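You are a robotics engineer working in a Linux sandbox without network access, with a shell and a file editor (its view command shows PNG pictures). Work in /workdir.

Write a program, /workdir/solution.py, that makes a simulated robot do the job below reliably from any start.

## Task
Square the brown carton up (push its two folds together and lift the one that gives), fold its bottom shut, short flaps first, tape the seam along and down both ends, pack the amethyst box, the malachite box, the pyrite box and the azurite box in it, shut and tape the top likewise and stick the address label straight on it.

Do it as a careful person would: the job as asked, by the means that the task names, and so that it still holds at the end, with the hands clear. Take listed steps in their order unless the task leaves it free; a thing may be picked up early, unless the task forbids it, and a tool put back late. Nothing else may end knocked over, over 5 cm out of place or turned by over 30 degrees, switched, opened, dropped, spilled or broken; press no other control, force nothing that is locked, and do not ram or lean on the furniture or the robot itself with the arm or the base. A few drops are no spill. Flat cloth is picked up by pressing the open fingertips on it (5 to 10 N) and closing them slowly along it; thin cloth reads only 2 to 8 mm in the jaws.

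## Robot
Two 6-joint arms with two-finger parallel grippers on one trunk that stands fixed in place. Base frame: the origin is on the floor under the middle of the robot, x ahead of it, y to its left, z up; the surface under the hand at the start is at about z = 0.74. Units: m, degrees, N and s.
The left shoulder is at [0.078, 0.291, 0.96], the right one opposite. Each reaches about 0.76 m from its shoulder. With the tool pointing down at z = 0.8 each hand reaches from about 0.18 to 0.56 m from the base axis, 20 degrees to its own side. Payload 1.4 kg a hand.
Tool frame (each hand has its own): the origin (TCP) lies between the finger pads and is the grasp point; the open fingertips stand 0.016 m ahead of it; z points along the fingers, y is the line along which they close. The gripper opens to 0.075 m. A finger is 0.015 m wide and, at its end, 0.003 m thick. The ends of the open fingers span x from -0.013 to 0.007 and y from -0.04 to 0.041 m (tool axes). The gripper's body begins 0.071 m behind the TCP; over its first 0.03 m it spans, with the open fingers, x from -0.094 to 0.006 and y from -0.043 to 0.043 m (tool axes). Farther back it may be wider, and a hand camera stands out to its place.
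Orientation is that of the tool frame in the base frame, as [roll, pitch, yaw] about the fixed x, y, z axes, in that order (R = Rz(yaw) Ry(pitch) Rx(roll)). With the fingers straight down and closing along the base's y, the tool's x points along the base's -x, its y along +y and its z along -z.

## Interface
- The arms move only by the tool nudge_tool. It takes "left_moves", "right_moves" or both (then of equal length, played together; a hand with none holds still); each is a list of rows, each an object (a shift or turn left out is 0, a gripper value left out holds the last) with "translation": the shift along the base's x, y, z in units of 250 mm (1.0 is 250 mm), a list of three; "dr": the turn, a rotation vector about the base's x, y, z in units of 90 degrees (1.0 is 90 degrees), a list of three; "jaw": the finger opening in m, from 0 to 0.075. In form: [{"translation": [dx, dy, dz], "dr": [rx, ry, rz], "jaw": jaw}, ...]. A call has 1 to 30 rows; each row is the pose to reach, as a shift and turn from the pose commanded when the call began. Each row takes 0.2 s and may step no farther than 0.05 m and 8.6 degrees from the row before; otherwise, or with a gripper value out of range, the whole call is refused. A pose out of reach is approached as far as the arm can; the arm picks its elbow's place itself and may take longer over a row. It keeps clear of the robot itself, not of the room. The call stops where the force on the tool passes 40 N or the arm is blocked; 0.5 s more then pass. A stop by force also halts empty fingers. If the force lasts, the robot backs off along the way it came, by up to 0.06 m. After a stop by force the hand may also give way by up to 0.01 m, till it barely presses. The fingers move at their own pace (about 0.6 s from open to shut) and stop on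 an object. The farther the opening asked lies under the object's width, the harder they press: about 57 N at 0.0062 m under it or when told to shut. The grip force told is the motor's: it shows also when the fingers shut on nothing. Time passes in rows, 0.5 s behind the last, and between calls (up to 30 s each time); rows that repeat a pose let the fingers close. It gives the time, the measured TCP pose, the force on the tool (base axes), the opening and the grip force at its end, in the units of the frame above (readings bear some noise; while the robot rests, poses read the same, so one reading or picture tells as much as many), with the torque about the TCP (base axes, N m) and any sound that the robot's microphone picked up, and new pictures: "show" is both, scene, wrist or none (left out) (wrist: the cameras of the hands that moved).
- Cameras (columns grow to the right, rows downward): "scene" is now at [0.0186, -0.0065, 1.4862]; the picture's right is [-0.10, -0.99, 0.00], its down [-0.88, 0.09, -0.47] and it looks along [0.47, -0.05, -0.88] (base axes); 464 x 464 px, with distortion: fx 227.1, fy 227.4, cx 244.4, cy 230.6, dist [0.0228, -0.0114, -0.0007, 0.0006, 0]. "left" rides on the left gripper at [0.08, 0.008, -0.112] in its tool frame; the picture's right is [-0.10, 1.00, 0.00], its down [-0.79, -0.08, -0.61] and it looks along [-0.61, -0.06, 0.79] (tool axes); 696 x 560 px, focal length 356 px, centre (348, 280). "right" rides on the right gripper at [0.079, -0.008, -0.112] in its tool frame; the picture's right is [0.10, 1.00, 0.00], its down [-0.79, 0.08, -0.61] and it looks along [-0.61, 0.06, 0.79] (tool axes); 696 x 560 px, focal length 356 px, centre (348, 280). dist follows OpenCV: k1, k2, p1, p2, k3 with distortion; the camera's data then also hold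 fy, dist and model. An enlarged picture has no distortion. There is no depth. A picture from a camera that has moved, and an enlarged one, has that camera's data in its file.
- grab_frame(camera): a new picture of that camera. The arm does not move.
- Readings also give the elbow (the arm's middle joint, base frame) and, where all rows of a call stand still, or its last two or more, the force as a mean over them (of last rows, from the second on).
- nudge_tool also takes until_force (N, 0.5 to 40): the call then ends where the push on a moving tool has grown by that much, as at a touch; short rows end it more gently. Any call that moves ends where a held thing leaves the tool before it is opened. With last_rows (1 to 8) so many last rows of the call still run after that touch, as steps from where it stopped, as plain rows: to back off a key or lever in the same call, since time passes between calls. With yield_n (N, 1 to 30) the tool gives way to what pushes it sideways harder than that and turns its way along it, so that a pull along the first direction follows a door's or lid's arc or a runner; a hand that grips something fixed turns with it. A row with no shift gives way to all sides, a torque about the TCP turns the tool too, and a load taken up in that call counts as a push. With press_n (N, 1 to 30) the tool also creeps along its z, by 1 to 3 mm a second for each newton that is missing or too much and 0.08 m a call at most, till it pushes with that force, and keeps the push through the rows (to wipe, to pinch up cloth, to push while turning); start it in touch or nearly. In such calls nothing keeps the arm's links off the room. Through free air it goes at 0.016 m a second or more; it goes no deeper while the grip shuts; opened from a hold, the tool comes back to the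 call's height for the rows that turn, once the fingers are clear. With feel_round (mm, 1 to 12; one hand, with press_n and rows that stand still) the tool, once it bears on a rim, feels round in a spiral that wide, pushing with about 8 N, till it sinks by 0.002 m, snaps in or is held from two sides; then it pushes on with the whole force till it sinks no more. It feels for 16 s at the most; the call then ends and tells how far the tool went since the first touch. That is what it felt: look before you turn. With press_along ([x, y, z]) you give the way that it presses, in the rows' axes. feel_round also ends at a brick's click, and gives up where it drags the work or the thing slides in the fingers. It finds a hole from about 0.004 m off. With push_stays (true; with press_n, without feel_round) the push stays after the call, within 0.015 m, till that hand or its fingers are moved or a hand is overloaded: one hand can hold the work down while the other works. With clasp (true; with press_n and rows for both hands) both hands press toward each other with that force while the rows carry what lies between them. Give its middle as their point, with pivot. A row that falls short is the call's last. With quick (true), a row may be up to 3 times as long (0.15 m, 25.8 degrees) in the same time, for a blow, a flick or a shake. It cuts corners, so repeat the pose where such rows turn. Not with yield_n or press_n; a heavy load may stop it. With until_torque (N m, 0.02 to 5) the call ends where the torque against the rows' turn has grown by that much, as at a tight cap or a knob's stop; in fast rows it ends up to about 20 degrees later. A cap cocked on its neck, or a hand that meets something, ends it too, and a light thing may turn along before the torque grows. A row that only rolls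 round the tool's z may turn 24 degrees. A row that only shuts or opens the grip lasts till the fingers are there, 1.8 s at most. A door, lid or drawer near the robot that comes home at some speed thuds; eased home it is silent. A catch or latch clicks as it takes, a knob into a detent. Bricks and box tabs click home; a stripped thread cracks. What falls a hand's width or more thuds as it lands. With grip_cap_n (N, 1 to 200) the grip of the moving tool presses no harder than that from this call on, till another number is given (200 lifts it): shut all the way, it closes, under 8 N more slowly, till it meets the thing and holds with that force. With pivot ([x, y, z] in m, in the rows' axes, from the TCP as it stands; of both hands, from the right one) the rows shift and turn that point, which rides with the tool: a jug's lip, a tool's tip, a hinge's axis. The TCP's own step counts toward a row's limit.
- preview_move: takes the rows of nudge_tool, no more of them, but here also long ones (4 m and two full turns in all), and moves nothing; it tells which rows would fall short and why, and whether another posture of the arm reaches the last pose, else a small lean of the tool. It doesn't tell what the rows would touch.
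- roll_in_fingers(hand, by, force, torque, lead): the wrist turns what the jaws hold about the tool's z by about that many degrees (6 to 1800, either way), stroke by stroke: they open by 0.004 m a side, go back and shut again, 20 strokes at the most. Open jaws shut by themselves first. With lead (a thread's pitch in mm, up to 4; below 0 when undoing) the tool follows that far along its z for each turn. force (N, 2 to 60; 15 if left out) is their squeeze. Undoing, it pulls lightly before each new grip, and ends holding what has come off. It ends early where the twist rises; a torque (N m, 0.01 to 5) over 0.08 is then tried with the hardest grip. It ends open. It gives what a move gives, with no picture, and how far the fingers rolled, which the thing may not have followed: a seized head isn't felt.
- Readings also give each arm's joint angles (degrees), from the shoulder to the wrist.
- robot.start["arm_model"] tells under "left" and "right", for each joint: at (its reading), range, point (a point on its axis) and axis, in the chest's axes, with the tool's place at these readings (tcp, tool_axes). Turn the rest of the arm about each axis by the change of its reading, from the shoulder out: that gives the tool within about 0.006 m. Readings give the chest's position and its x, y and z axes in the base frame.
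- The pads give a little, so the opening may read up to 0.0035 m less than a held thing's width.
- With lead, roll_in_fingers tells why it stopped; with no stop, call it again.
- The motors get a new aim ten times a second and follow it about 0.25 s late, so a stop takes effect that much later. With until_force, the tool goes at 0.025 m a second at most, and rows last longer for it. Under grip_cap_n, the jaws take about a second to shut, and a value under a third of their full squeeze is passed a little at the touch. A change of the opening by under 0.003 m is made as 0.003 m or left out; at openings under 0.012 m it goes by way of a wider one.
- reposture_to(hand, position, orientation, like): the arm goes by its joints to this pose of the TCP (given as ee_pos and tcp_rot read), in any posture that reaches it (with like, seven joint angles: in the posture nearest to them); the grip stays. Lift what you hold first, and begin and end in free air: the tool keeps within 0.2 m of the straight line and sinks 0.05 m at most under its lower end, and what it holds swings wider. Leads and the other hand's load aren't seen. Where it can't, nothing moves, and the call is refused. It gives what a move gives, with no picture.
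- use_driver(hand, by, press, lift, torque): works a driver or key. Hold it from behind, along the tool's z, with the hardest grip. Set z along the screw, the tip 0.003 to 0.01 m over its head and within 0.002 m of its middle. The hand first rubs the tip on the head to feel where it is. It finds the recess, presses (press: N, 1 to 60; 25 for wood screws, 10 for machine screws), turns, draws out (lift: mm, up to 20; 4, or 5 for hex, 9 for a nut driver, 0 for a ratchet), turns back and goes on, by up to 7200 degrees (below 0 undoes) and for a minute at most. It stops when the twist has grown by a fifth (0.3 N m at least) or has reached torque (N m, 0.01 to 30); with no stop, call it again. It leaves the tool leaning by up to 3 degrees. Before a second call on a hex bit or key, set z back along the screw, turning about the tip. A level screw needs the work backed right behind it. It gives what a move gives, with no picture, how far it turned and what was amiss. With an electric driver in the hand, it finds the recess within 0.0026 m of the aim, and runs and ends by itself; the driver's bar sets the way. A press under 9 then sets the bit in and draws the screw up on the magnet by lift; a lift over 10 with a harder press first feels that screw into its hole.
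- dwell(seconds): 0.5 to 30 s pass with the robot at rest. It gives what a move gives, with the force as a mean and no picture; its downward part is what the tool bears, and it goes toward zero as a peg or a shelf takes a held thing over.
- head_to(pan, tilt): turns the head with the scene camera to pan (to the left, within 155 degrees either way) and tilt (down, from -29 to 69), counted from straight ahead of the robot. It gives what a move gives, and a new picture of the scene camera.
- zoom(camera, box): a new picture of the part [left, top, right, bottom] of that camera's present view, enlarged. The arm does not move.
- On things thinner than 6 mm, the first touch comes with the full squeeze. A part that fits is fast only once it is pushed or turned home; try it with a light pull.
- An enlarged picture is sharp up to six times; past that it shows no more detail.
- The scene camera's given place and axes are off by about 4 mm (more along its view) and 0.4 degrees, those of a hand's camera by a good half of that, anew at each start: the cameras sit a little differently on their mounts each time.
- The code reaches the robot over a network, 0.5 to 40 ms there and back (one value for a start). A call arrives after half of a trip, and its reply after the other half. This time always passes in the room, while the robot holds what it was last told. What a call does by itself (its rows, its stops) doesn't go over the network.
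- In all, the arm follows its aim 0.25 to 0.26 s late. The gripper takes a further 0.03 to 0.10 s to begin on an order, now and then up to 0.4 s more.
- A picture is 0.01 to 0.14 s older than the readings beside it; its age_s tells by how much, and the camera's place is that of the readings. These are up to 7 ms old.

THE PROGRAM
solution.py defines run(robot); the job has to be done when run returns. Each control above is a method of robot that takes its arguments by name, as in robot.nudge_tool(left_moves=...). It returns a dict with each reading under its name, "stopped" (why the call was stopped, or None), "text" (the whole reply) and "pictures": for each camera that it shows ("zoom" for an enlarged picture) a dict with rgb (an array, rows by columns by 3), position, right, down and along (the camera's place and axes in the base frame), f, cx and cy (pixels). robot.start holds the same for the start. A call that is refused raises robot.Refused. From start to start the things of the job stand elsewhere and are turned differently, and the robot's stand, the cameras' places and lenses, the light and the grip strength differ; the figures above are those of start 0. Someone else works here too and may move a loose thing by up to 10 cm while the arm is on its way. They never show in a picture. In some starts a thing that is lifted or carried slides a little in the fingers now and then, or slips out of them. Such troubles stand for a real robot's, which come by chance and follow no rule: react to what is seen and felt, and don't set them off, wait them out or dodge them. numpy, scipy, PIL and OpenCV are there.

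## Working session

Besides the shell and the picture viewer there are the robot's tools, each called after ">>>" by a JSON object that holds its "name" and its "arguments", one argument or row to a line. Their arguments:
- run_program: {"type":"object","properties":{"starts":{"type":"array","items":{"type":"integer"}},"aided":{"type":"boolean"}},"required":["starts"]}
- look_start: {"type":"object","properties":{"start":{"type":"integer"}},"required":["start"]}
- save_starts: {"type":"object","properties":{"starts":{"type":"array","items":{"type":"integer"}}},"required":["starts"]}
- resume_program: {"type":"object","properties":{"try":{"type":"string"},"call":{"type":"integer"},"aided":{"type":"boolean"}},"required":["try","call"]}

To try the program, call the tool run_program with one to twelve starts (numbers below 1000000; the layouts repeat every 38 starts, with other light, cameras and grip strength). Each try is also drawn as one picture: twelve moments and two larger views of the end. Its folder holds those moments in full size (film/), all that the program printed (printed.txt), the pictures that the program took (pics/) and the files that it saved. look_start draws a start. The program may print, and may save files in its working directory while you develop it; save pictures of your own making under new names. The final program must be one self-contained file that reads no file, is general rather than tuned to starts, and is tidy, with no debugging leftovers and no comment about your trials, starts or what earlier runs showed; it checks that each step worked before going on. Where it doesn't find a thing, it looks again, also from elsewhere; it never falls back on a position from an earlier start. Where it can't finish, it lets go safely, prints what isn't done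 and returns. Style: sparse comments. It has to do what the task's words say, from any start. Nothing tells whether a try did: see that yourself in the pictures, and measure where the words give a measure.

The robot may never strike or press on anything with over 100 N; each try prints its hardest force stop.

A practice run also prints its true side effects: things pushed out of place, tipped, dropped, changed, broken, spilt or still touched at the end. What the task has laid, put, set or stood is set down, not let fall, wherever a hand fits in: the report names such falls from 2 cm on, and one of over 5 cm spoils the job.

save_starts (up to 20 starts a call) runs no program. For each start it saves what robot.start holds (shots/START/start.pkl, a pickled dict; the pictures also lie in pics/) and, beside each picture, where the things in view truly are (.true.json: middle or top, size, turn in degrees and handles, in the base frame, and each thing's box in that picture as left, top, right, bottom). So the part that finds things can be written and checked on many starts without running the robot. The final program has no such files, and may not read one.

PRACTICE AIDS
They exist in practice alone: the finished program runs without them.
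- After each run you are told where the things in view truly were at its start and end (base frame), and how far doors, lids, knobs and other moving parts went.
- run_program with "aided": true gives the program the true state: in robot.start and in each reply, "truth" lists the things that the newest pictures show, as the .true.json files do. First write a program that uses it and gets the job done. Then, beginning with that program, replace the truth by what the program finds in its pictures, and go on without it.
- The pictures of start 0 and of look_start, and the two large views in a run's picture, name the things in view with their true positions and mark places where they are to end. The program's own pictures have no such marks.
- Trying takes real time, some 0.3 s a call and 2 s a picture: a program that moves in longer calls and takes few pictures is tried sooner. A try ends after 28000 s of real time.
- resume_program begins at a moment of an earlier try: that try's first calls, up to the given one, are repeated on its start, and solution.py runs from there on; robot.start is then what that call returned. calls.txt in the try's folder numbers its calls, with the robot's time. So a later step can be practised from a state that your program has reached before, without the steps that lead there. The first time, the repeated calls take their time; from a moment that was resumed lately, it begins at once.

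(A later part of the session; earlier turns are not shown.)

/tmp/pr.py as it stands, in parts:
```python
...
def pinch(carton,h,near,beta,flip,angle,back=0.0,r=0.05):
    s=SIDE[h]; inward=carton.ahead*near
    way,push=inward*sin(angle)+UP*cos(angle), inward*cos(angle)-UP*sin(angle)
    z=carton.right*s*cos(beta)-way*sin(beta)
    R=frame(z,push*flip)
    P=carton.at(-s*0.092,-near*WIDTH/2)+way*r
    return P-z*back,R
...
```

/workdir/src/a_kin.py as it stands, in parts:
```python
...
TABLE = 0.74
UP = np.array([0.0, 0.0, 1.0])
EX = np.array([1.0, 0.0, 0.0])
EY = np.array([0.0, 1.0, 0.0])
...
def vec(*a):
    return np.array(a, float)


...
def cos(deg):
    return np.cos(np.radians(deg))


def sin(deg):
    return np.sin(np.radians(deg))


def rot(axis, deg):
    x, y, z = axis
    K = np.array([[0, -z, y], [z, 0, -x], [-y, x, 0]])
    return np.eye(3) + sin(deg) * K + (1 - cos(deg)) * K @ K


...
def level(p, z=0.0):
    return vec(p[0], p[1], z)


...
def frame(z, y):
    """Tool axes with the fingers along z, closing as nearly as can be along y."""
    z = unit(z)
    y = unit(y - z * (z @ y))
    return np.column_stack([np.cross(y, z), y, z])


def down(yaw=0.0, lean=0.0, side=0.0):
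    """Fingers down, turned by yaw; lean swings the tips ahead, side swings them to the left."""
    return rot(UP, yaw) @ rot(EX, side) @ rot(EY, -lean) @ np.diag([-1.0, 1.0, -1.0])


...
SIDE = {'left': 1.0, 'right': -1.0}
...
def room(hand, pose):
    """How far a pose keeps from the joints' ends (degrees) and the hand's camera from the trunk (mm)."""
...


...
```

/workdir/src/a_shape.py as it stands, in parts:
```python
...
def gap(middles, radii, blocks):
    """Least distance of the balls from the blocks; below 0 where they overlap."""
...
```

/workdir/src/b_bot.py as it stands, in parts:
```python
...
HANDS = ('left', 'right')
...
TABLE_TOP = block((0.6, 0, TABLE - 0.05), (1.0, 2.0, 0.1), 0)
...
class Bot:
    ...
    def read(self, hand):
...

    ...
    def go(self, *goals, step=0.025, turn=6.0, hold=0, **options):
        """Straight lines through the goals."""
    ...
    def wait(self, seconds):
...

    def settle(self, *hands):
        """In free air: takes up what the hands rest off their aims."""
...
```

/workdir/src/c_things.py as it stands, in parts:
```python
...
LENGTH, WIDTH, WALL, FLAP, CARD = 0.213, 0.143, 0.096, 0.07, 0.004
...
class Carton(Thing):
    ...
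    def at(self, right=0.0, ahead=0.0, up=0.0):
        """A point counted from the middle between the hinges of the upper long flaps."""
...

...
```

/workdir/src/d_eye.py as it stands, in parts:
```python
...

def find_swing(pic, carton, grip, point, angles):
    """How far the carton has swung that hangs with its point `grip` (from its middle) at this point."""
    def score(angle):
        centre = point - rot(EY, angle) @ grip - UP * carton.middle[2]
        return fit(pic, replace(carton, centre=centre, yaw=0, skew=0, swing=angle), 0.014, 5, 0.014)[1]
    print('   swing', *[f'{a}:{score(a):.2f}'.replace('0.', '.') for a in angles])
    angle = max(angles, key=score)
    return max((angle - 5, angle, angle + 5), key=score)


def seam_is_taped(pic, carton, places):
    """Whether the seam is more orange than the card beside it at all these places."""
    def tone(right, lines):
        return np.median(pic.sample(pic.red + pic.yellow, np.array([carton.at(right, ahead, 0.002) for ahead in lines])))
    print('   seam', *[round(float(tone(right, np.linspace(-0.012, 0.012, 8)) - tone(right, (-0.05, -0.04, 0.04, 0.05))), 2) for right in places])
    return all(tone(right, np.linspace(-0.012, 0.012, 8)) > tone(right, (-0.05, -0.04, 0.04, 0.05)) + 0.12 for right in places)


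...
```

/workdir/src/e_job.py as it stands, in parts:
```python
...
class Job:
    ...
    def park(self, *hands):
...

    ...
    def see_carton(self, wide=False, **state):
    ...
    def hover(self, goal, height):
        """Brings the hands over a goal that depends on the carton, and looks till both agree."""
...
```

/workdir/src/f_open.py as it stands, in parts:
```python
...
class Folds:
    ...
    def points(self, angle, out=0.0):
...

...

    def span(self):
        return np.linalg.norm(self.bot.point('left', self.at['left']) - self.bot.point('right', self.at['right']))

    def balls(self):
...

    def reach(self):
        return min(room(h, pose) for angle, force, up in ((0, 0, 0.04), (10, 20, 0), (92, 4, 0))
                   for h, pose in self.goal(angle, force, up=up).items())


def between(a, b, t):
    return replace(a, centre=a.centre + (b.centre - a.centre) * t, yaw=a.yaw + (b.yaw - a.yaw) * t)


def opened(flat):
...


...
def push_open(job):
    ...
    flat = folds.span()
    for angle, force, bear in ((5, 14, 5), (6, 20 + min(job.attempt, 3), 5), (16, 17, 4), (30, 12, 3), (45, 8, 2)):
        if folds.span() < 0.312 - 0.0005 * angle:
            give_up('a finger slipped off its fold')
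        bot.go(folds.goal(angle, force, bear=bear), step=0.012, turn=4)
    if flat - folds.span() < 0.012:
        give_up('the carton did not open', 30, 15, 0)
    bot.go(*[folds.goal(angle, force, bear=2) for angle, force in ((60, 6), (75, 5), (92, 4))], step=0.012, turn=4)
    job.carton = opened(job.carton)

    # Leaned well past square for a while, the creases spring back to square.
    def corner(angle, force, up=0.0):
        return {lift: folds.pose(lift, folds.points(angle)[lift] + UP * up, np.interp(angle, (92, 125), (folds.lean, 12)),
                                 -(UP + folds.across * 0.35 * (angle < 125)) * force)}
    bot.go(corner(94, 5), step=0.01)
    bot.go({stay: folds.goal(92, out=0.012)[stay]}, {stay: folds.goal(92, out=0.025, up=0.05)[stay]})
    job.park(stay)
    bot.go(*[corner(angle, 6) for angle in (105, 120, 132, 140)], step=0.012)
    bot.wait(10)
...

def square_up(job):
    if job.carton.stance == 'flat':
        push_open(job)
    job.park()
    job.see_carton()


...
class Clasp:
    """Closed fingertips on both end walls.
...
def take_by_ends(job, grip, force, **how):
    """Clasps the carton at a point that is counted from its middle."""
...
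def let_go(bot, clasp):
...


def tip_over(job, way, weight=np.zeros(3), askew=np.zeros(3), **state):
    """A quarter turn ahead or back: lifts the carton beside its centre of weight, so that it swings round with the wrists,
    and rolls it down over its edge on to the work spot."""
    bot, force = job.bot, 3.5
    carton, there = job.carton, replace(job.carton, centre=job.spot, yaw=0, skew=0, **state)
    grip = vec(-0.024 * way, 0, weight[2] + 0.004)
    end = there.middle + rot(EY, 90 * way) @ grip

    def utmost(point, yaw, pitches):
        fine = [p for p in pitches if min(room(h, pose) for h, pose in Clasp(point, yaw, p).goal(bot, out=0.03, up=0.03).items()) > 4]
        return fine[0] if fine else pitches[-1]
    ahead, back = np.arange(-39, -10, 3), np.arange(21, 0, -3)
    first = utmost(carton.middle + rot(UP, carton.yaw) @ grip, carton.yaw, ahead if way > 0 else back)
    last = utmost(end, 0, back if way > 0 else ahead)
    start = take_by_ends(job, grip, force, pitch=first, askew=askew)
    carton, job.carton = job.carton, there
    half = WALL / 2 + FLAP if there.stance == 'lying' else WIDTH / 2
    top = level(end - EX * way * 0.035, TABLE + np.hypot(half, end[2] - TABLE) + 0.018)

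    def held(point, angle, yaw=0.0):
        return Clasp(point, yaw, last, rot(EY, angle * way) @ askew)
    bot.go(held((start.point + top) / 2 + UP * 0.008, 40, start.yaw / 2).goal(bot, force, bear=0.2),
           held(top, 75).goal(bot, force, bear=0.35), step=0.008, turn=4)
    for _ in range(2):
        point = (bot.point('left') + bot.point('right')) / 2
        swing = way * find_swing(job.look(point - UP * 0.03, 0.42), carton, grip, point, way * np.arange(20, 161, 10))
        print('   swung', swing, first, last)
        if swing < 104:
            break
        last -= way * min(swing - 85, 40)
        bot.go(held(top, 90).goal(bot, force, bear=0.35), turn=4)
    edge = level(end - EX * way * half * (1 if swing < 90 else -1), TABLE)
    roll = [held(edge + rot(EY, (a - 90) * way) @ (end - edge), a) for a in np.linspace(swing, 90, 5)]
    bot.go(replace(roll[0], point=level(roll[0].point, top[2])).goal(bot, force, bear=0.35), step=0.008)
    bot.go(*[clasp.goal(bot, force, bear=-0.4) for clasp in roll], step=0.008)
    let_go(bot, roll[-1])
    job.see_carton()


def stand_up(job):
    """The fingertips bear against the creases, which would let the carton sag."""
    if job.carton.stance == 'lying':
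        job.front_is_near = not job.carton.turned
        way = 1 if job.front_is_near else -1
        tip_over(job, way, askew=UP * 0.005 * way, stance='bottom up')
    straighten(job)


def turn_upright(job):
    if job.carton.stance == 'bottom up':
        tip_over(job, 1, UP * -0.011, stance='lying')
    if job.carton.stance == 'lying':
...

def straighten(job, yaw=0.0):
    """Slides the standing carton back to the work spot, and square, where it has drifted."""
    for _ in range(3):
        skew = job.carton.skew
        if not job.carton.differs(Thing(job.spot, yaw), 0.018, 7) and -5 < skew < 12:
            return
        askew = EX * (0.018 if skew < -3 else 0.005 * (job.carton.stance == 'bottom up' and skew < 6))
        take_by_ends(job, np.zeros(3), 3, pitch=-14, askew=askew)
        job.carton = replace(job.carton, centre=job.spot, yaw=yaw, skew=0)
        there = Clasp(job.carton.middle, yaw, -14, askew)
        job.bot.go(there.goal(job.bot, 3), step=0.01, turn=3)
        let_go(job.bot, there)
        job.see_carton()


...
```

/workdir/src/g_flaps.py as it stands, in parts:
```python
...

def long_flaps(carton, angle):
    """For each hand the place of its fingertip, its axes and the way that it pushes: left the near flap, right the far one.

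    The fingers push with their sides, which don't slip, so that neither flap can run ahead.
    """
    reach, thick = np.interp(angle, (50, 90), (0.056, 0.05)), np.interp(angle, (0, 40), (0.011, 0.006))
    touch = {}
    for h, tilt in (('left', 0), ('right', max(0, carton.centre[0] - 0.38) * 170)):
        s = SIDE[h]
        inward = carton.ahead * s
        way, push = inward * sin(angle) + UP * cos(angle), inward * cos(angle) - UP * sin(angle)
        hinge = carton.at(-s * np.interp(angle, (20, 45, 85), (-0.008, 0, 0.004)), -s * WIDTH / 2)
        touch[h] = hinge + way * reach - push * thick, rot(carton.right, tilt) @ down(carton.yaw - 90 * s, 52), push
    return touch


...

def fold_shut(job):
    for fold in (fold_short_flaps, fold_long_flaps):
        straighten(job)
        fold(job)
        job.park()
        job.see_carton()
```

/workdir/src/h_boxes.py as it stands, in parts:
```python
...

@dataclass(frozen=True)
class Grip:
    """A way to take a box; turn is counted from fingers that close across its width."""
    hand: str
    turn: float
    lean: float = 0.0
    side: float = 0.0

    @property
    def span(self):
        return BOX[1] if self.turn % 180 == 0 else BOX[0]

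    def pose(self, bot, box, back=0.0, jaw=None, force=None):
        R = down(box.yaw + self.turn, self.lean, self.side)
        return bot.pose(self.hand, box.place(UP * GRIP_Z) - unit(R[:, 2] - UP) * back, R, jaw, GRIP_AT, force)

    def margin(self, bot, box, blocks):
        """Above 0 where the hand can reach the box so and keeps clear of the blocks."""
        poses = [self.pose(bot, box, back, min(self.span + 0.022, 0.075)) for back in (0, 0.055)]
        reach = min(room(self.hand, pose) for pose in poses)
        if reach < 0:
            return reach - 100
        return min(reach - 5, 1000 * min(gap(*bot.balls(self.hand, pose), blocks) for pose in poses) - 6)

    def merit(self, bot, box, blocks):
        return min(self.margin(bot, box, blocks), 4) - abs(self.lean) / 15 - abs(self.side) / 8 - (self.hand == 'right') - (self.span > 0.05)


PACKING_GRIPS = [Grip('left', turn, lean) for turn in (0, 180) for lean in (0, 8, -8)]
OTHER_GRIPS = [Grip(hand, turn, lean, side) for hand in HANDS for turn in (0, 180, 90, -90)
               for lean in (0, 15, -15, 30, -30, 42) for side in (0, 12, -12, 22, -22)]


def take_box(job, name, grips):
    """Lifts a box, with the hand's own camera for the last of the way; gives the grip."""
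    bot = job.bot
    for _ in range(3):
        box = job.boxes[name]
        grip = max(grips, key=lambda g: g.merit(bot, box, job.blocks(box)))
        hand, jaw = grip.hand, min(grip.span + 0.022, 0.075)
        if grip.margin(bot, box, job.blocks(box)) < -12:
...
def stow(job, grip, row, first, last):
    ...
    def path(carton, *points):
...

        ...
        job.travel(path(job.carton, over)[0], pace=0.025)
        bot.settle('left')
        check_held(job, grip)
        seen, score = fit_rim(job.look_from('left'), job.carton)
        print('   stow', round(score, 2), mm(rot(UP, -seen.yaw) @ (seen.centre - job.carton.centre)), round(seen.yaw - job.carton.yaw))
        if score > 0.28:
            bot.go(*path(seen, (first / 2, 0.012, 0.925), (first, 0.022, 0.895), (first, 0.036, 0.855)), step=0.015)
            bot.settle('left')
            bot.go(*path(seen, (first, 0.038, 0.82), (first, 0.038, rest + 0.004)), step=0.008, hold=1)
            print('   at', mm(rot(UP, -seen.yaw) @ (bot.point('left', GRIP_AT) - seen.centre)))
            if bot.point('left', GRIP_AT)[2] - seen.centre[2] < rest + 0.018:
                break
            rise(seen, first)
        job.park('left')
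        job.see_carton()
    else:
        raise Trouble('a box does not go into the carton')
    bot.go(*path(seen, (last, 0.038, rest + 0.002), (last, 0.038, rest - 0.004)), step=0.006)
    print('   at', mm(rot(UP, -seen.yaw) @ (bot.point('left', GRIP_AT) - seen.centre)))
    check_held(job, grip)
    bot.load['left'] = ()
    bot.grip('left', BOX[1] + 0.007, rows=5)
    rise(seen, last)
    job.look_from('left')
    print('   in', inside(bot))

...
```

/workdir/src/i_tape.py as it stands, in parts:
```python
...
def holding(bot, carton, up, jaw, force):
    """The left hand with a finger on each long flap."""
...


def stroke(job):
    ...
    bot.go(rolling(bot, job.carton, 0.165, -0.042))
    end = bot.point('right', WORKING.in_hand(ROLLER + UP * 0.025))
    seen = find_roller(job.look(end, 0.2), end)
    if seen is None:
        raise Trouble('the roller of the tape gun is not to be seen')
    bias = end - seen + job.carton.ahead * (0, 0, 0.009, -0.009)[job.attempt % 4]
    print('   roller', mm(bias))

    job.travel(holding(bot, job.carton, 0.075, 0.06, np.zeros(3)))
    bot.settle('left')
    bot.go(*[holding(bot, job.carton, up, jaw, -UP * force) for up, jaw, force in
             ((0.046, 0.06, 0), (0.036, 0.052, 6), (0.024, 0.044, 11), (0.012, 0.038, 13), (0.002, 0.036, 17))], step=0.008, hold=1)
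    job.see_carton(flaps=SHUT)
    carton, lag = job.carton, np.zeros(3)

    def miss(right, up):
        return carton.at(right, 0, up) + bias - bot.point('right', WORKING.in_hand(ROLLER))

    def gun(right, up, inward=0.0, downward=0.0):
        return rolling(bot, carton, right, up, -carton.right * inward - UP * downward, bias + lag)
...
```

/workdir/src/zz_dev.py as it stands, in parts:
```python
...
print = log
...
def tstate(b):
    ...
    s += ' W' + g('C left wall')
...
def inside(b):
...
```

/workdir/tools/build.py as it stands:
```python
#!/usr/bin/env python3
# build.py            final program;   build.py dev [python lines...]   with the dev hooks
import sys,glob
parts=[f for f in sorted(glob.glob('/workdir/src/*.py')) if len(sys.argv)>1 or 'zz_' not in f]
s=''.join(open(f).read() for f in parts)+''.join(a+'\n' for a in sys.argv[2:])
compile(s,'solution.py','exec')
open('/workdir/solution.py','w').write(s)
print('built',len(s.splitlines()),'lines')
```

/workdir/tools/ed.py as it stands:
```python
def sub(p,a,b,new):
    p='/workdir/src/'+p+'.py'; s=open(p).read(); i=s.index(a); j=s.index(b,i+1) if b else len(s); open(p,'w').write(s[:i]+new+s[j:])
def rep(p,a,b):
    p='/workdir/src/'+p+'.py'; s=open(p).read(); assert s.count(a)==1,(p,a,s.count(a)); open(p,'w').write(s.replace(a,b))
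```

```bash
cd /workdir && cp -r src old/src1 && python3 - <<'E'
exec(open('tools/ed.py').read())
# --- opening
rep('f_open','''    def span(self):''','''    def corner(self, angle, force, up=0.0):
        """The lifting hand alone, bearing down on its fold once that is past square."""
        push = -(UP + self.across * 0.35 * (angle < 125)) * force
        return {self.lift: self.pose(self.lift, self.points(angle)[self.lift] + UP * up, np.interp(angle, (92, 125), (self.lean, 12)), push)}

    def span(self):''')
sub('f_open','        return min(room(h, pose) for angle, force, up in ((0, 0, 0.04)','\n\n\ndef between','''        goals = (self.goal(0, up=0.04), self.goal(10, 20), self.goal(92, 4), self.corner(120, 6), self.corner(138, 6))
        return min(room(h, pose) for goal in goals for h, pose in goal.items())''')
sub('f_open','    def corner(angle, force, up=0.0):\n        return {lift','\n\n\ndef square_up','''    corner = folds.corner
    bot.go(corner(94, 9), step=0.01, hold=2)
    bot.go({stay: folds.goal(92, out=0.012)[stay]}, {stay: folds.goal(92, out=0.025, up=0.05)[stay]})
    job.park(stay)
    bot.go(corner(105, 8), corner(120, 6), corner(132, 6), corner(138, 6), step=0.012)
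    bot.wait(10)
    bot.go(corner(125, 3), corner(110, 0, 0.002), corner(95, 0, 0.004), corner(85, 0, 0.008), corner(80, 0, 0.05), step=0.012)''')
rep('f_open','''    job.carton = opened(job.carton)

''','''    job.carton = opened(job.carton)

''')
# --- tip over
sub('f_open','def tip_over','def stand_up','''def tip_over(job, way, weight=np.zeros(3), askew=np.zeros(3), **state):
    """A quarter turn ahead or back, on to the work spot.

    The wrists turn just as fast as the carton rises on its edge, so it is all one whether it turns with them or swings
    between the fingertips. Past halfway the table holds that edge and it rolls down.
    """
    bot, force = job.bot, 3.5
    carton, there = job.carton, replace(job.carton, centre=job.spot, yaw=0, skew=0, **state)
    if there.stance == 'lying':
        there = replace(there, centre=job.spot + EX * 0.03)
    grip = vec(-0.025 * way, 0, weight[2] + 0.004)
    end = there.middle + rot(EY, 90 * way) @ grip
    edge = level(there.middle - EX * way * (WALL / 2 + FLAP if there.stance == 'lying' else WIDTH / 2), TABLE)
    turn, least = {'bottom up': (60, 66), 'lying': (50, 48), 'upright': (55, 48)}[there.stance]

    def arc(angle):
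        return edge + rot(EY, (angle - 90) * way) @ (end - edge)

    def utmost(point, yaw, pitches):
        fine = [p for p in pitches if min(room(h, pose) for h, pose in Clasp(point, yaw, p).goal(bot, out=0.03, up=0.03).items()) > 4]
        return fine[0] if fine else pitches[-1]
    ahead, back = np.arange(-39, -10, 3), np.arange(21, 0, -3)
    first = utmost(carton.middle + rot(UP, carton.yaw) @ grip, carton.yaw, ahead if way > 0 else back)
    turn = min(turn, abs(utmost(end, 0, back if way > 0 else ahead) - first))
    start = take_by_ends(job, grip, force, pitch=first, askew=askew)
    job.carton = there
    print('   tip', first, turn, tstate(bot))

    def held(point, angle, yaw=0.0):
        return Clasp(point, yaw, first + way * min(angle, turn), rot(EY, angle * way) @ askew)
    for t in np.linspace(0, 1, 9)[1:]:
        height = max(arc(a)[2] for a in np.linspace(0, turn * t, 8)) + 0.008
        bot.go(held(level(start.point + (arc(least) - start.point) * t, height), turn * t, start.yaw * (1 - t)).goal(bot, force, bear=0.25), step=0.008, turn=4)
    for a in np.linspace(least, 92, 6):
        bot.go(held(arc(a) - UP * 0.003, a).goal(bot, force, bear=-0.5), step=0.008)
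    let_go(bot, held(arc(92) - UP * 0.003, 90))
    job.see_carton()


''')
sub('d_eye','def find_swing','def seam_is_taped','')
# --- long flaps
sub('g_flaps','def long_flaps','def fold_shut','''@dataclass(frozen=True)
class Pinch:
    """A hand's hold on the side edge of a long flap: near is 1 for the near flap, -1 for the far one.

    slant: how steeply the fingers come down along the upright flap. flip: which of them is inside.
    """
    hand: str
    near: int
    slant: float
    flip: int

    def pose(self, bot, carton, angle, back=0.0, jaw=None, lead=0.0):
        """lead rolls the hand farther than the flap."""
        s, inward = SIDE[self.hand], carton.ahead * self.near
        way, led = (inward * sin(a) + UP * cos(a) for a in (angle, angle + lead))
        R = frame(carton.right * s * cos(self.slant) - led * sin(self.slant), np.cross(led, carton.right) * self.flip)
        return bot.pose(self.hand, carton.at(-s * 0.084, -self.near * WIDTH / 2) + way * 0.05 - R[:, 2] * back, R, jaw)

    def margin(self, bot, carton, blocks):
        poses = [self.pose(bot, carton, angle, back, 0.04, lead) for angle, back, lead in ((0, 0.05, 10), (0, 0, 10), (45, 0.05, 0), (78, 0, 8))]
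        reach = min(room(self.hand, pose) for pose in poses)
        return reach if reach < 0 else min(reach, 1000 * min(gap(*bot.balls(self.hand, pose), blocks) for pose in poses))


def best_pinches(job, carton):
    """A pinch for each hand, and the least margin of the two."""
    blocks, plans = job.blocks(job.carton) + [TABLE_TOP], []
    for near in (1, -1):
        rated = [max(((pinch.margin(job.bot, carton, blocks) - pinch.slant / 30, pinch) for pinch in
                      (Pinch(h, near * s, slant, flip) for slant in range(0, 51, 5) for flip in (1, -1))), key=lambda r: r[0])
                 for h, s in SIDE.items()]
        plans.append((min(margin for margin, _ in rated), [pinch for _, pinch in rated]))
    return max(plans, key=lambda plan: plan[0])


def fold_long_flaps(job):
    """Rolls both in with the wrists and holds them, which leaves them half shut."""
    bot = job.bot
    margin, pinches = best_pinches(job, job.carton)
    if margin < 4:
        straighten(job, max(range(-20, 21, 5), key=lambda yaw: best_pinches(job, replace(job.carton, centre=job.spot, yaw=yaw))[0]), 3)
        margin, pinches = best_pinches(job, job.carton)
    print('   pinch', round(margin, 1), pinches)

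    def goal(*where, **how):
        return {pinch.hand: pinch.pose(bot, job.carton, *where, **how) for pinch in pinches}
    job.hover(lambda: goal(0, 0.05, 0.04, 10), 0)
    bot.go(goal(0, 0.035, lead=10))
    bot.settle(*HANDS)
    bot.go(goal(0, lead=10), step=0.01)
    bot.settle(*HANDS)
    bot.go(goal(0, jaw=0.0015, lead=10), hold=6, grip_cap_n=200)
    for angle in (10, 30, 50, 65, 78):
        bot.go(goal(angle - 5, lead=8), goal(angle, lead=8), step=0.008, turn=4)
    bot.wait(15)
    bot.go(goal(65), goal(55), goal(45), step=0.008, turn=4)
    bot.go(goal(45, jaw=0.02), hold=3)
    bot.go(goal(45, 0.05), step=0.012)
    job.carton = replace(job.carton, flaps=(45, 98, 45, 98))


''')
rep('f_open','def straighten(job, yaw=0.0):','def straighten(job, yaw=0.0, within=7.0):')
rep('f_open','0.018, 7) and','0.018, within) and')
sub('g_flaps','    for fold in (fold_short',None,'''    straighten(job)
    for fold in (fold_short_flaps, fold_long_flaps):
        fold(job)
        job.park()
        job.see_carton()
''')
# --- stow
rep('h_boxes',"(first, 0.038, rest + 0.004)), step=0.008, hold=1)","(first, 0.037, rest + 0.013)), step=0.008, hold=1)")
rep('h_boxes',"< rest + 0.018:","< rest + 0.026:")
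rep('h_boxes',"    bot.go(*path(seen, (last, 0.038, rest + 0.002), (last, 0.038, rest - 0.004)), step=0.006)","    bot.go(*path(seen, (last, 0.036, rest + 0.013), (last, 0.036, rest - 0.003)), step=0.006)")
rep('i_tape',"holding(bot, job.carton, 0.075, 0.06, np.zeros(3))","holding(bot, job.carton, 0.08, 0.075, np.zeros(3))")
rep('i_tape',"((0.046, 0.06, 0), (0.036, 0.052, 6), (0.024, 0.044, 11),","((0.04, 0.075, 0), (0.034, 0.062, 6), (0.024, 0.048, 11),")
E
grep -n "push_open" -A3 src/f_open.py | head -5; python3 tools/build.py dev 'LAST=5'
```

```text
127:def push_open(job):
128-    bot, folds = job.bot, come_to_folds(job)
129-    stay, lift = folds.stay, folds.lift
130-
--
built 1956 lines
```

>>> {"name": "run_program", "arguments": {
  "starts": [1,4,7,8,12,20],
  "aided": true
}}

```text
start 1: the program ran to its end; ended at 178 s after 99 calls; force stops 0; side effects: none; picture: runs/086_start1/film.png
truly, at the start (base frame, m): brown carton middle [0.452, -0.073, 0.742], turned -83.0 degrees; amethyst box middle [0.296, 0.078, 0.757], turned -148.0 degrees; brown carton inside top [0.41, -0.078, 0.813], turned -83.0 degrees; malachite box middle [0.474, 0.156, 0.757], turned 132.0 degrees; pyrite box middle [0.358, 0.169, 0.757], turned 94.0 degrees; azurite box middle [0.402, 0.293, 0.757], turned 99.0 degrees; address label middle [0.574, 0.171, 0.815], turned -89.0 degrees; brown carton left bottom flap middle [0.368, -0.048, 0.748], turned to 0.0 degrees (shut 90.0, open 0.0); brown carton front bottom flap middle [0.369, -0.083, 0.742], turned to 0.0 degrees (shut 90.0, open 0.0); brown carton left wall middle [0.448, -0.038, 0.748], turned to 2.0 degrees (shut 90.0, open 0.0); brown carton back bottom flap middle [0.385, -0.222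, 0.751], turned to 0.0 degrees (shut 90.0, open 0.0); brown carton left top flap middle [0.527, -0.029, 0.748], turned to 0.0 degrees (shut 90.0, open 0.0); brown carton back wall middle [0.468, -0.212, 0.751], turned to 178.0 degrees (shut 90.0, open 0.0); brown carton front top flap middle [0.535, -0.063, 0.742], turned to 0.0 degrees (shut 90.0, open 0.0); label feeder middle [0.6, 0.172, 0.777], turned -89.0 degrees; brown carton back top flap middle [0.552, -0.202, 0.751], turned to 0.0 degrees (shut 90.0, open 0.0)
truly, at the end (base frame, m): brown carton middle [0.425, -0.078, 0.885], turned -84.0 degrees; amethyst box middle [0.292, 0.264, 0.757], turned -178.0 degrees; brown carton inside top [0.467, -0.074, 0.814], turned -84.0 degrees; malachite box middle [0.443, 0.205, 0.757], turned 139.0 degrees; pyrite box middle [0.358, 0.169, 0.757], turned 94.0 degrees; azurite box middle [0.402, 0.293, 0.757], turned 99.0 degrees; address label middle [0.574, 0.171, 0.815], turned -89.0 degrees; brown carton right top flap middle [0.357, -0.194, 0.814], turned to 0.0 degrees (shut 90.0, open 0.0); brown carton left wall middle [0.413, 0.027, 0.813], turned to 89.6 degrees (shut 90.0, open 0.0); brown carton right wall middle [0.437, -0.185, 0.813], turned to 89.6 degrees (shut 90.0, open 0.0); brown carton left top flap middle [0.334, 0.019, 0.813], turned to 0.0 degrees (shut 90.0, open 0.0); brown carton front top flap middle [0.342, -0.088, 0.885], turned to 0.2 degrees (shut 90.0, open 0.0); brown carton left bottom flap middle [0.493, 0.036, 0.813], turned to -0.0 degrees (shut 90.0, open 0.0); brown carton right bottom flap middle [0.516, -0.176, 0.814], turned to 0.0 degrees (shut 90.0, open 0.0); brown carton front bottom flap middle [0.508, -0.069, 0.885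], turned to 0.2 degrees (shut 90.0, open 0.0); brown carton back top flap middle [0.342, -0.088, 0.742], turned to 1.2 degrees (shut 90.0, open 0.0)
truly, parts that move: brown carton left bottom flap turns from 90 (shut) to 0 (open) degrees: 0 at the start, 0 to 0 on the way, -0 at the end; brown carton front bottom flap turns from 90 (shut) to 0 (open) degrees: 0 at the start, 0 to 0.2 on the way, 0.2 at the end; brown carton left wall turns from 90 (shut) to 0 (open) degrees: 2 at the start, 2 to 135 on the way, 89.6 at the end; brown carton back bottom flap turns from 90 (shut) to 0 (open) degrees: 0 at the start, 0 to 0 on the way, -0 at the end; brown carton left top flap turns from 90 (shut) to 0 (open) degrees: 0 at the start, 0 to 0 on the way, 0 at the end; brown carton back wall turns from 90 (shut) to 0 (open) degrees: 178 at the start, 45 to 178 on the way, 87.1 at the end; brown carton front top flap turns from 90 (shut) to 0 (open) degrees: 0 at the start, 0 to 0.2 on the way, 0.2 at the end; brown carton back top flap turns from 90 (shut) to 0 (open) degrees: 0 at the start, 0 to 1.2 on the way, 1.2 at the end

start 4: the program ran to its end; ended at 235 s after 121 calls; force stops 0; side effects: none; picture: runs/086_start4/film.png
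truly, at the start (base frame, m): brown carton middle [0.43, -0.035, 0.742], turned -90.0 degrees; amethyst box middle [0.335, 0.172, 0.757], turned -85.0 degrees; brown carton inside top [0.387, -0.035, 0.813], turned -90.0 degrees; malachite box middle [0.328, 0.37, 0.757], turned -53.0 degrees; pyrite box middle [0.577, 0.111, 0.757], turned 16.0 degrees; azurite box middle [0.462, 0.319, 0.757], turned -9.0 degrees; address label middle [0.56, 0.22, 0.815], turned -90.0 degrees; brown carton left bottom flap middle [0.35, 0.0, 0.748], turned to 0.0 degrees (shut 90.0, open 0.0); brown carton front bottom flap middle [0.346, -0.035, 0.742], turned to 0.0 degrees (shut 90.0, open 0.0); brown carton left wall middle [0.429, 0.0, 0.748], turned to 2.0 degrees (shut 90.0, open 0.0); brown carton back bottom flap middle [0.346, -0.175, 0.751], turned to 0.0 degrees (shut 90.0, open 0.0); brown carton back wall middle [0.43, -0.175, 0.751], turned to 178.0 degrees (shut 90.0, open 0.0); brown carton left top flap middle [0.509, 0.0, 0.748], turned to 0.0 degrees (shut 90.0, open 0.0); brown carton front top flap middle [0.513, -0.035, 0.742], turned to 0.0 degrees (shut 90.0, open 0.0); label feeder middle [0.586, 0.22, 0.777], turned -90.0 degrees; brown carton back top flap middle [0.513, -0.175, 0.751], turned to 0.0 degrees (shut 90.0, open 0.0)
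truly, at the end (base frame, m): brown carton middle [0.314, -0.077, 0.859], turned -88.0 degrees; amethyst box middle [0.335, 0.172, 0.757], turned -85.0 degrees; malachite box middle [0.328, 0.37, 0.757], turned -53.0 degrees; pyrite box middle [0.417, 0.226, 0.757], turned -2.0 degrees; azurite box middle [0.462, 0.319, 0.757], turned -9.0 degrees; address label middle [0.56, 0.22, 0.815], turned -90.0 degrees; brown carton right wall middle [0.39, -0.181, 0.859], turned to 89.3 degrees (shut 90.0, open 0.0); red tape gun middle [0.464, -0.406, 0.769], turned 10.0 degrees; brown carton right bottom flap middle [0.389, -0.146, 0.897], turned to 99.8 degrees (shut 90.0, open 0.0); brown carton right top flap middle [0.39, -0.181, 0.779], turned to -0.0 degrees (shut 90.0, open 0.0); brown carton front bottom flap middle [0.338, -0.076, 0.933], turned to 43.3 degrees (shut 90.0, open 0.0)
truly, parts that move: brown carton left bottom flap turns from 90 (shut) to 0 (open) degrees: 0 at the start, 0 to 165.7 on the way, 100.7 at the end; brown carton front bottom flap turns from 90 (shut) to 0 (open) degrees: 0 at the start, 0 to 74.8 on the way, 43.3 at the end; brown carton left wall turns from 90 (shut) to 0 (open) degrees: 2 at the start, 2 to 135 on the way, 89.3 at the end; brown carton back bottom flap turns from 90 (shut) to 0 (open) degrees: 0 at the start, 0 to 78.2 on the way, 44.1 at the end; brown carton back wall turns from 90 (shut) to 0 (open) degrees: 178 at the start, 45 to 178 on the way, 90.7 at the end; brown carton left top flap turns from 90 (shut) to 0 (open) degrees: 0 at the start, 0 to 0 on the way, 0 at the end; brown carton front top flap turns from 90 (shut) to 0 (open) degrees: 0 at the start, 0 to 0 on the way, 0 at the end; brown carton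 back top flap turns from 90 (shut) to 0 (open) degrees: 0 at the start, 0 to 0 on the way, 0 at the end

start 7: the program ran to its end; ended at 251 s after 140 calls; force stops 0; side effects: none; picture: runs/086_start7/film.png
truly, at the start (base frame, m): amethyst box middle [0.317, 0.057, 0.757], turned 73.0 degrees; brown carton inside top [0.517, -0.192, 0.813], turned 103.0 degrees; malachite box middle [0.416, 0.266, 0.757], turned 102.0 degrees; pyrite box middle [0.625, -0.034, 0.757], turned -27.0 degrees; azurite box middle [0.45, 0.116, 0.757], turned 156.0 degrees; address label middle [0.581, 0.079, 0.815], turned -86.0 degrees; brown carton back top flap middle [0.362, -0.085, 0.751], turned to 0.0 degrees (shut 90.0, open 0.0); brown carton back wall middle [0.444, -0.066, 0.751], turned to 178.0 degrees (shut 90.0, open 0.0); brown carton front top flap middle [0.394, -0.221, 0.742], turned to 0.0 degrees (shut 90.0, open 0.0); brown carton right wall middle [0.435, -0.031, 0.744], turned to 2.0 degrees (shut 90.0, open 0.0); brown carton left top flap middle [0.406, -0.254, 0.748], turned to 0.0 degrees (shut 90.0, open 0.0); brown carton left wall middle [0.484, -0.236, 0.748], turned to 2.0 degrees (shut 90.0, open 0.0); brown carton back bottom flap middle [0.525, -0.046, 0.751], turned to 0.0 degrees (shut 90.0, open 0.0); brown carton right bottom flap middle [0.513, -0.013, 0.744], turned to -0.0 degrees (shut 90.0, open 0.0); brown carton front bottom flap middle [0.558, -0.182, 0.742], turned to 0.0 degrees (shut 90.0, open 0.0); brown carton left bottom flap middle [0.562, -0.217, 0.748], turned to 0.0 degrees (shut 90.0, open 0.0)
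truly, at the end (base frame, m): brown carton middle [0.327, -0.136, 0.742], turned 93.0 degrees; amethyst box middle [0.316, 0.251, 0.757], turned -179.0 degrees; malachite box middle [0.416, 0.266, 0.757], turned 102.0 degrees; pyrite box middle [0.316, 0.344, 0.757], turned 1.0 degrees; azurite box middle [0.44, 0.156, 0.757], turned 136.0 degrees; address label middle [0.581, 0.079, 0.815], turned -86.0 degrees; brown carton right wall middle [0.321, -0.025, 0.814], turned to 86.8 degrees (shut 90.0, open 0.0); brown carton left wall middle [0.333, -0.238, 0.814], turned to 86.8 degrees (shut 90.0, open 0.0); brown carton right bottom flap middle [0.4, -0.02, 0.813], turned to 0.0 degrees (shut 90.0, open 0.0); brown carton left top flap middle [0.253, -0.243, 0.814], turned to 0.0 degrees (shut 90.0, open 0.0); brown carton left bottom flap middle [0.413, -0.234, 0.814], turned to 0.0 degrees (shut 90.0, open 0.0); brown carton right top flap middle [0.241, -0.03, 0.813], turned to 0.0 degrees (shut 90.0, open 0.0); brown carton back wall middle [0.327, -0.128, 0.885], turned to 93.2 degrees (shut 90.0, open 0.0); brown carton back bottom flap middle [0.41, -0.123, 0.885], turned to 0.1 degrees (shut 90.0, open 0.0); brown carton back top flap middle [0.243, -0.133, 0.885], turned to 0.0 degrees (shut 90.0, open 0.0); brown carton front top flap middle [0.243, -0.141, 0.743], turned to 1.2 degrees (shut 90.0, open 0.0)
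truly, parts that move: brown carton back top flap turns from 90 (shut) to 0 (open) degrees: 0 at the start, 0 to 0 on the way, 0 at the end; brown carton back wall turns from 90 (shut) to 0 (open) degrees: 178 at the start, 45 to 178 on the way, 93.2 at the end; brown carton front top flap turns from 90 (shut) to 0 (open) degrees: 0 at the start, 0 to 1.2 on the way, 1.2 at the end; brown carton right wall turns from 90 (shut) to 0 (open) degrees: 2 at the start, 2 to 135 on the way, 86.8 at the end; brown carton left top flap turns from 90 (shut) to 0 (open) degrees: 0 at the start, 0 to 0 on the way, 0 at the end; brown carton left wall turns from 90 (shut) to 0 (open) degrees: 2 at the start, 2 to 135 on the way, 86.8 at the end; brown carton back bottom flap turns from 90 (shut) to 0 (open) degrees: 0 at the start, 0 to 0.1 on the way, 0.1 at the end; brown carton right bottom flap turns from 90 (shut) to 0 (open) degrees: -0 at the start, -0 to -0 on the way, 0 at the end

start 8: the program ran to its end; ended at 320 s after 182 calls; force stops 0; side effects: none; picture: runs/086_start8/film.png
truly, at the start (base frame, m): brown carton middle [0.508, -0.171, 0.742], turned -128.0 degrees; amethyst box middle [0.341, 0.006, 0.757], turned -158.0 degrees; brown carton inside top [0.475, -0.145, 0.813], turned -128.0 degrees; malachite box middle [0.364, 0.126, 0.757], turned 101.0 degrees; pyrite box middle [0.522, 0.074, 0.757], turned -105.0 degrees; azurite box middle [0.489, 0.199, 0.757], turned 14.0 degrees; address label middle [0.65, 0.14, 0.815], turned -98.0 degrees; brown carton back bottom flap middle [0.356, -0.229, 0.751], turned to 0.0 degrees (shut 90.0, open 0.0); brown carton front bottom flap middle [0.442, -0.119, 0.742], turned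 to 0.0 degrees (shut 90.0, open 0.0); brown carton left bottom flap middle [0.467, -0.094, 0.748], turned to 0.0 degrees (shut 90.0, open 0.0); brown carton back wall middle [0.421, -0.281, 0.751], turned to 178.0 degrees (shut 90.0, open 0.0); brown carton left wall middle [0.53, -0.144, 0.748], turned to 2.0 degrees (shut 90.0, open 0.0); brown carton back top flap middle [0.487, -0.333, 0.751], turned to 0.0 degrees (shut 90.0, open 0.0); brown carton front top flap middle [0.574, -0.224, 0.742], turned to 0.0 degrees (shut 90.0, open 0.0); brown carton left top flap middle [0.593, -0.194, 0.748], turned to 0.0 degrees (shut 90.0, open 0.0); label feeder middle [0.676, 0.136, 0.777], turned -98.0 degrees
truly, at the end (base frame, m): brown carton middle [0.293, -0.072, 0.855], turned -90.0 degrees; amethyst box middle [0.362, 0.292, 0.757], turned 180.0 degrees; brown carton inside top [0.364, -0.071, 0.899], turned -90.0 degrees; malachite box middle [0.361, 0.193, 0.757], turned 180.0 degrees; pyrite box middle [0.522, 0.074, 0.757], turned -105.0 degrees; azurite box middle [0.489, 0.199, 0.757], turned 14.0 degrees; address label middle [0.65, 0.14, 0.815], turned -98.0 degrees; brown carton right wall middle [0.366, -0.179, 0.857], turned to 89.0 degrees (shut 90.0, open 0.0); brown carton right bottom flap middle [0.365, -0.144, 0.896], turned to 98.5 degrees (shut 90.0, open 0.0); brown carton right top flap middle [0.368, -0.178, 0.777], turned to 1.1 degrees (shut 90.0, open 0.0)
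truly, parts that move: brown carton back bottom flap turns from 90 (shut) to 0 (open) degrees: 0 at the start, 0 to 82.6 on the way, 48.3 at the end; brown carton front bottom flap turns from 90 (shut) to 0 (open) degrees: 0 at the start, 0 to 71.4 on the way, 40.8 at the end; brown carton left bottom flap turns from 90 (shut) to 0 (open) degrees: 0 at the start, 0 to 165.2 on the way, 100 at the end; brown carton back wall turns from 90 (shut) to 0 (open) degrees: 178 at the start, 45 to 178 on the way, 91 at the end; brown carton left wall turns from 90 (shut) to 0 (open) degrees: 2 at the start, 2 to 135 on the way, 89 at the end; brown carton back top flap turns from 90 (shut) to 0 (open) degrees: 0 at the start, 0 to 1 on the way, 0.6 at the end; brown carton front top flap turns from 90 (shut) to 0 (open) degrees: 0 at the start, -1.8 to 1.2 on the way, -1.3 at the end; brown carton left top flap turns from 90 (shut) to 0 (open) degrees: 0 at the start, 0 to 1.4 on the way, 0.2 at the end

start 12: the program ran to its end; ended at 176 s after 96 calls; force stops 0; side effects: none; picture: runs/086_start12/film.png
truly, at the start (base frame, m): brown carton middle [0.352, -0.107, 0.742], turned -70.0 degrees; amethyst box middle [0.287, 0.057, 0.757], turned -172.0 degrees; brown carton inside top [0.312, -0.121, 0.813], turned -70.0 degrees; malachite box middle [0.588, 0.248, 0.757], turned 169.0 degrees; pyrite box middle [0.434, 0.142, 0.757], turned -87.0 degrees; azurite box middle [0.32, 0.168, 0.757], turned 151.0 degrees; address label middle [0.554, 0.106, 0.815], turned -81.0 degrees; brown carton left bottom flap middle [0.265, -0.101, 0.748], turned to 0.0 degrees (shut 90.0, open 0.0); brown carton left wall middle [0.34, -0.074, 0.748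], turned to 2.0 degrees (shut 90.0, open 0.0); brown carton front bottom flap middle [0.273, -0.135, 0.742], turned to 0.0 degrees (shut 90.0, open 0.0); brown carton left top flap middle [0.415, -0.047, 0.748], turned to 0.0 degrees (shut 90.0, open 0.0); brown carton front top flap middle [0.431, -0.078, 0.742], turned to 0.0 degrees (shut 90.0, open 0.0); brown carton back bottom flap middle [0.32, -0.267, 0.751], turned to 0.0 degrees (shut 90.0, open 0.0); brown carton back wall middle [0.399, -0.239, 0.751], turned to 178.0 degrees (shut 90.0, open 0.0); label feeder middle [0.58, 0.11, 0.777], turned -81.0 degrees; brown carton back top flap middle [0.478, -0.21, 0.751], turned to 0.0 degrees (shut 90.0, open 0.0)
truly, at the end (base frame, m): brown carton middle [0.345, -0.125, 0.742], turned -83.0 degrees; amethyst box middle [0.368, 0.275, 0.757], turned -178.0 degrees; malachite box middle [0.481, 0.248, 0.757], turned -178.0 degrees; pyrite box middle [0.434, 0.142, 0.757], turned -87.0 degrees; address label middle [0.554, 0.106, 0.815], turned -81.0 degrees; brown carton right wall middle [0.358, -0.229, 0.814], turned to 91.9 degrees (shut 90.0, open 0.0); brown carton left wall middle [0.331, -0.016, 0.814], turned to 91.9 degrees (shut 90.0, open 0.0); brown carton right bottom flap middle [0.278, -0.238, 0.814], turned to -0.0 degrees (shut 90.0, open 0.0); brown carton left bottom flap middle [0.252, -0.026, 0.814], turned to 0.0 degrees (shut 90.0, open 0.0); brown carton right top flap middle [0.437, -0.219, 0.814], turned to -0.0 degrees (shut 90.0, open 0.0); brown carton left top flap middle [0.411, -0.007, 0.814], turned to 0.0 degrees (shut 90.0, open 0.0); brown carton back wall middle [0.344, -0.12, 0.885], turned to 88.1 degrees (shut 90.0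, open 0.0); brown carton back bottom flap middle [0.261, -0.13, 0.885], turned to 0.0 degrees (shut 90.0, open 0.0); brown carton front bottom flap middle [0.262, -0.135, 0.742], turned to 0.0 degrees (shut 90.0, open 0.0); brown carton back top flap middle [0.427, -0.11, 0.885], turned to 0.0 degrees (shut 90.0, open 0.0); red tape gun middle [0.519, -0.42, 0.769], turned 34.0 degrees
truly, parts that move: brown carton left bottom flap turns from 90 (shut) to 0 (open) degrees: 0 at the start, 0 to 0 on the way, 0 at the end; brown carton left wall turns from 90 (shut) to 0 (open) degrees: 2 at the start, 2 to 135 on the way, 91.9 at the end; brown carton front bottom flap turns from 90 (shut) to 0 (open) degrees: 0 at the start, 0 to 0 on the way, 0 at the end; brown carton left top flap turns from 90 (shut) to 0 (open) degrees: 0 at the start, 0 to 0 on the way, 0 at the end; brown carton front top flap turns from 90 (shut) to 0 (open) degrees: 0 at the start, 0 to 0.5 on the way, 0.4 at the end; brown carton back bottom flap turns from 90 (shut) to 0 (open) degrees: 0 at the start, 0 to 0 on the way, 0 at the end; brown carton back wall turns from 90 (shut) to 0 (open) degrees: 178 at the start, 45 to 178 on the way, 88.1 at the end; brown carton back top flap turns from 90 (shut) to 0 (open) degrees: 0 at the start, 0 to 0 on the way, 0 at the end

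start 20: the program ran to its end; ended at 303 s after 155 calls; force stops 0; side effects: none; picture: runs/086_start20/film.png
truly, at the start (base frame, m): brown carton middle [0.438, -0.086, 0.742], turned -90.0 degrees; amethyst box middle [0.364, 0.314, 0.757], turned 108.0 degrees; brown carton inside top [0.395, -0.086, 0.813], turned -90.0 degrees; malachite box middle [0.282, 0.254, 0.757], turned 84.0 degrees; pyrite box middle [0.581, 0.089, 0.757], turned -91.0 degrees; azurite box middle [0.338, 0.129, 0.757], turned 132.0 degrees; address label middle [0.442, 0.123, 0.815], turned -85.0 degrees; brown carton left bottom flap middle [0.357, -0.051, 0.748], turned to 0.0 degrees (shut 90.0, open 0.0); brown carton front bottom flap middle [0.354, -0.087, 0.742], turned to 0.0 degrees (shut 90.0, open 0.0); brown carton left wall middle [0.437, -0.051, 0.748], turned to 2.0 degrees (shut 90.0, open 0.0); brown carton back bottom flap middle [0.355, -0.226, 0.751], turned to 0.0 degrees (shut 90.0, open 0.0); label feeder middle [0.467, 0.126, 0.777], turned -85.0 degrees; brown carton left top flap middle [0.517, -0.05, 0.748], turned to 0.0 degrees (shut 90.0, open 0.0); brown carton back wall middle [0.438, -0.226, 0.751], turned to 178.0 degrees (shut 90.0, open 0.0); brown carton front top flap middle [0.521, -0.085, 0.742], turned to 0.0 degrees (shut 90.0, open 0.0); brown carton back top flap middle [0.522, -0.225, 0.751], turned to 0.0 degrees (shut 90.0, open 0.0)
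truly, at the end (base frame, m): brown carton middle [0.301, -0.092, 0.859], turned -90.0 degrees; amethyst box middle [0.364, 0.314, 0.757], turned 108.0 degrees; malachite box middle [0.282, 0.254, 0.757], turned 84.0 degrees; pyrite box middle [0.358, 0.226, 0.757], turned -46.0 degrees; azurite box middle [0.288, 0.125, 0.757], turned 133.0 degrees; address label middle [0.442, 0.123, 0.815], turned -85.0 degrees; brown carton right wall middle [0.372, -0.2, 0.859], turned to 89.2 degrees (shut 90.0, open 0.0); brown carton right bottom flap middle [0.373, -0.165, 0.898], turned to 99.0 degrees (shut 90.0, open 0.0); brown carton right top flap middle [0.372, -0.2, 0.779], turned to -0.0 degrees (shut 90.0, open 0.0); brown carton front bottom flap middle [0.325, -0.092, 0.934], turned to 41.1 degrees (shut 90.0, open 0.0)
truly, parts that move: brown carton left bottom flap turns from 90 (shut) to 0 (open) degrees: 0 at the start, 0 to 162.5 on the way, 98.6 at the end; brown carton front bottom flap turns from 90 (shut) to 0 (open) degrees: 0 at the start, 0 to 71.3 on the way, 41.1 at the end; brown carton left wall turns from 90 (shut) to 0 (open) degrees: 2 at the start, 2 to 135 on the way, 89.2 at the end; brown carton back bottom flap turns from 90 (shut) to 0 (open) degrees: 0 at the start, 0 to 77.9 on the way, 43.6 at the end; brown carton left top flap turns from 90 (shut) to 0 (open) degrees: 0 at the start, 0 to 0 on the way, 0 at the end; brown carton back wall turns from 90 (shut) to 0 (open) degrees: 178 at the start, 45 to 178 on the way, 90.8 at the end; brown carton front top flap turns from 90 (shut) to 0 (open) degrees: 0 at the start, 0 to 0.8 on the way, 0.8 at the end; brown carton back top flap turns from 90 (shut) to 0 (open) degrees: 0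 at the start, 0 to 0 on the way, 0 at the end
```

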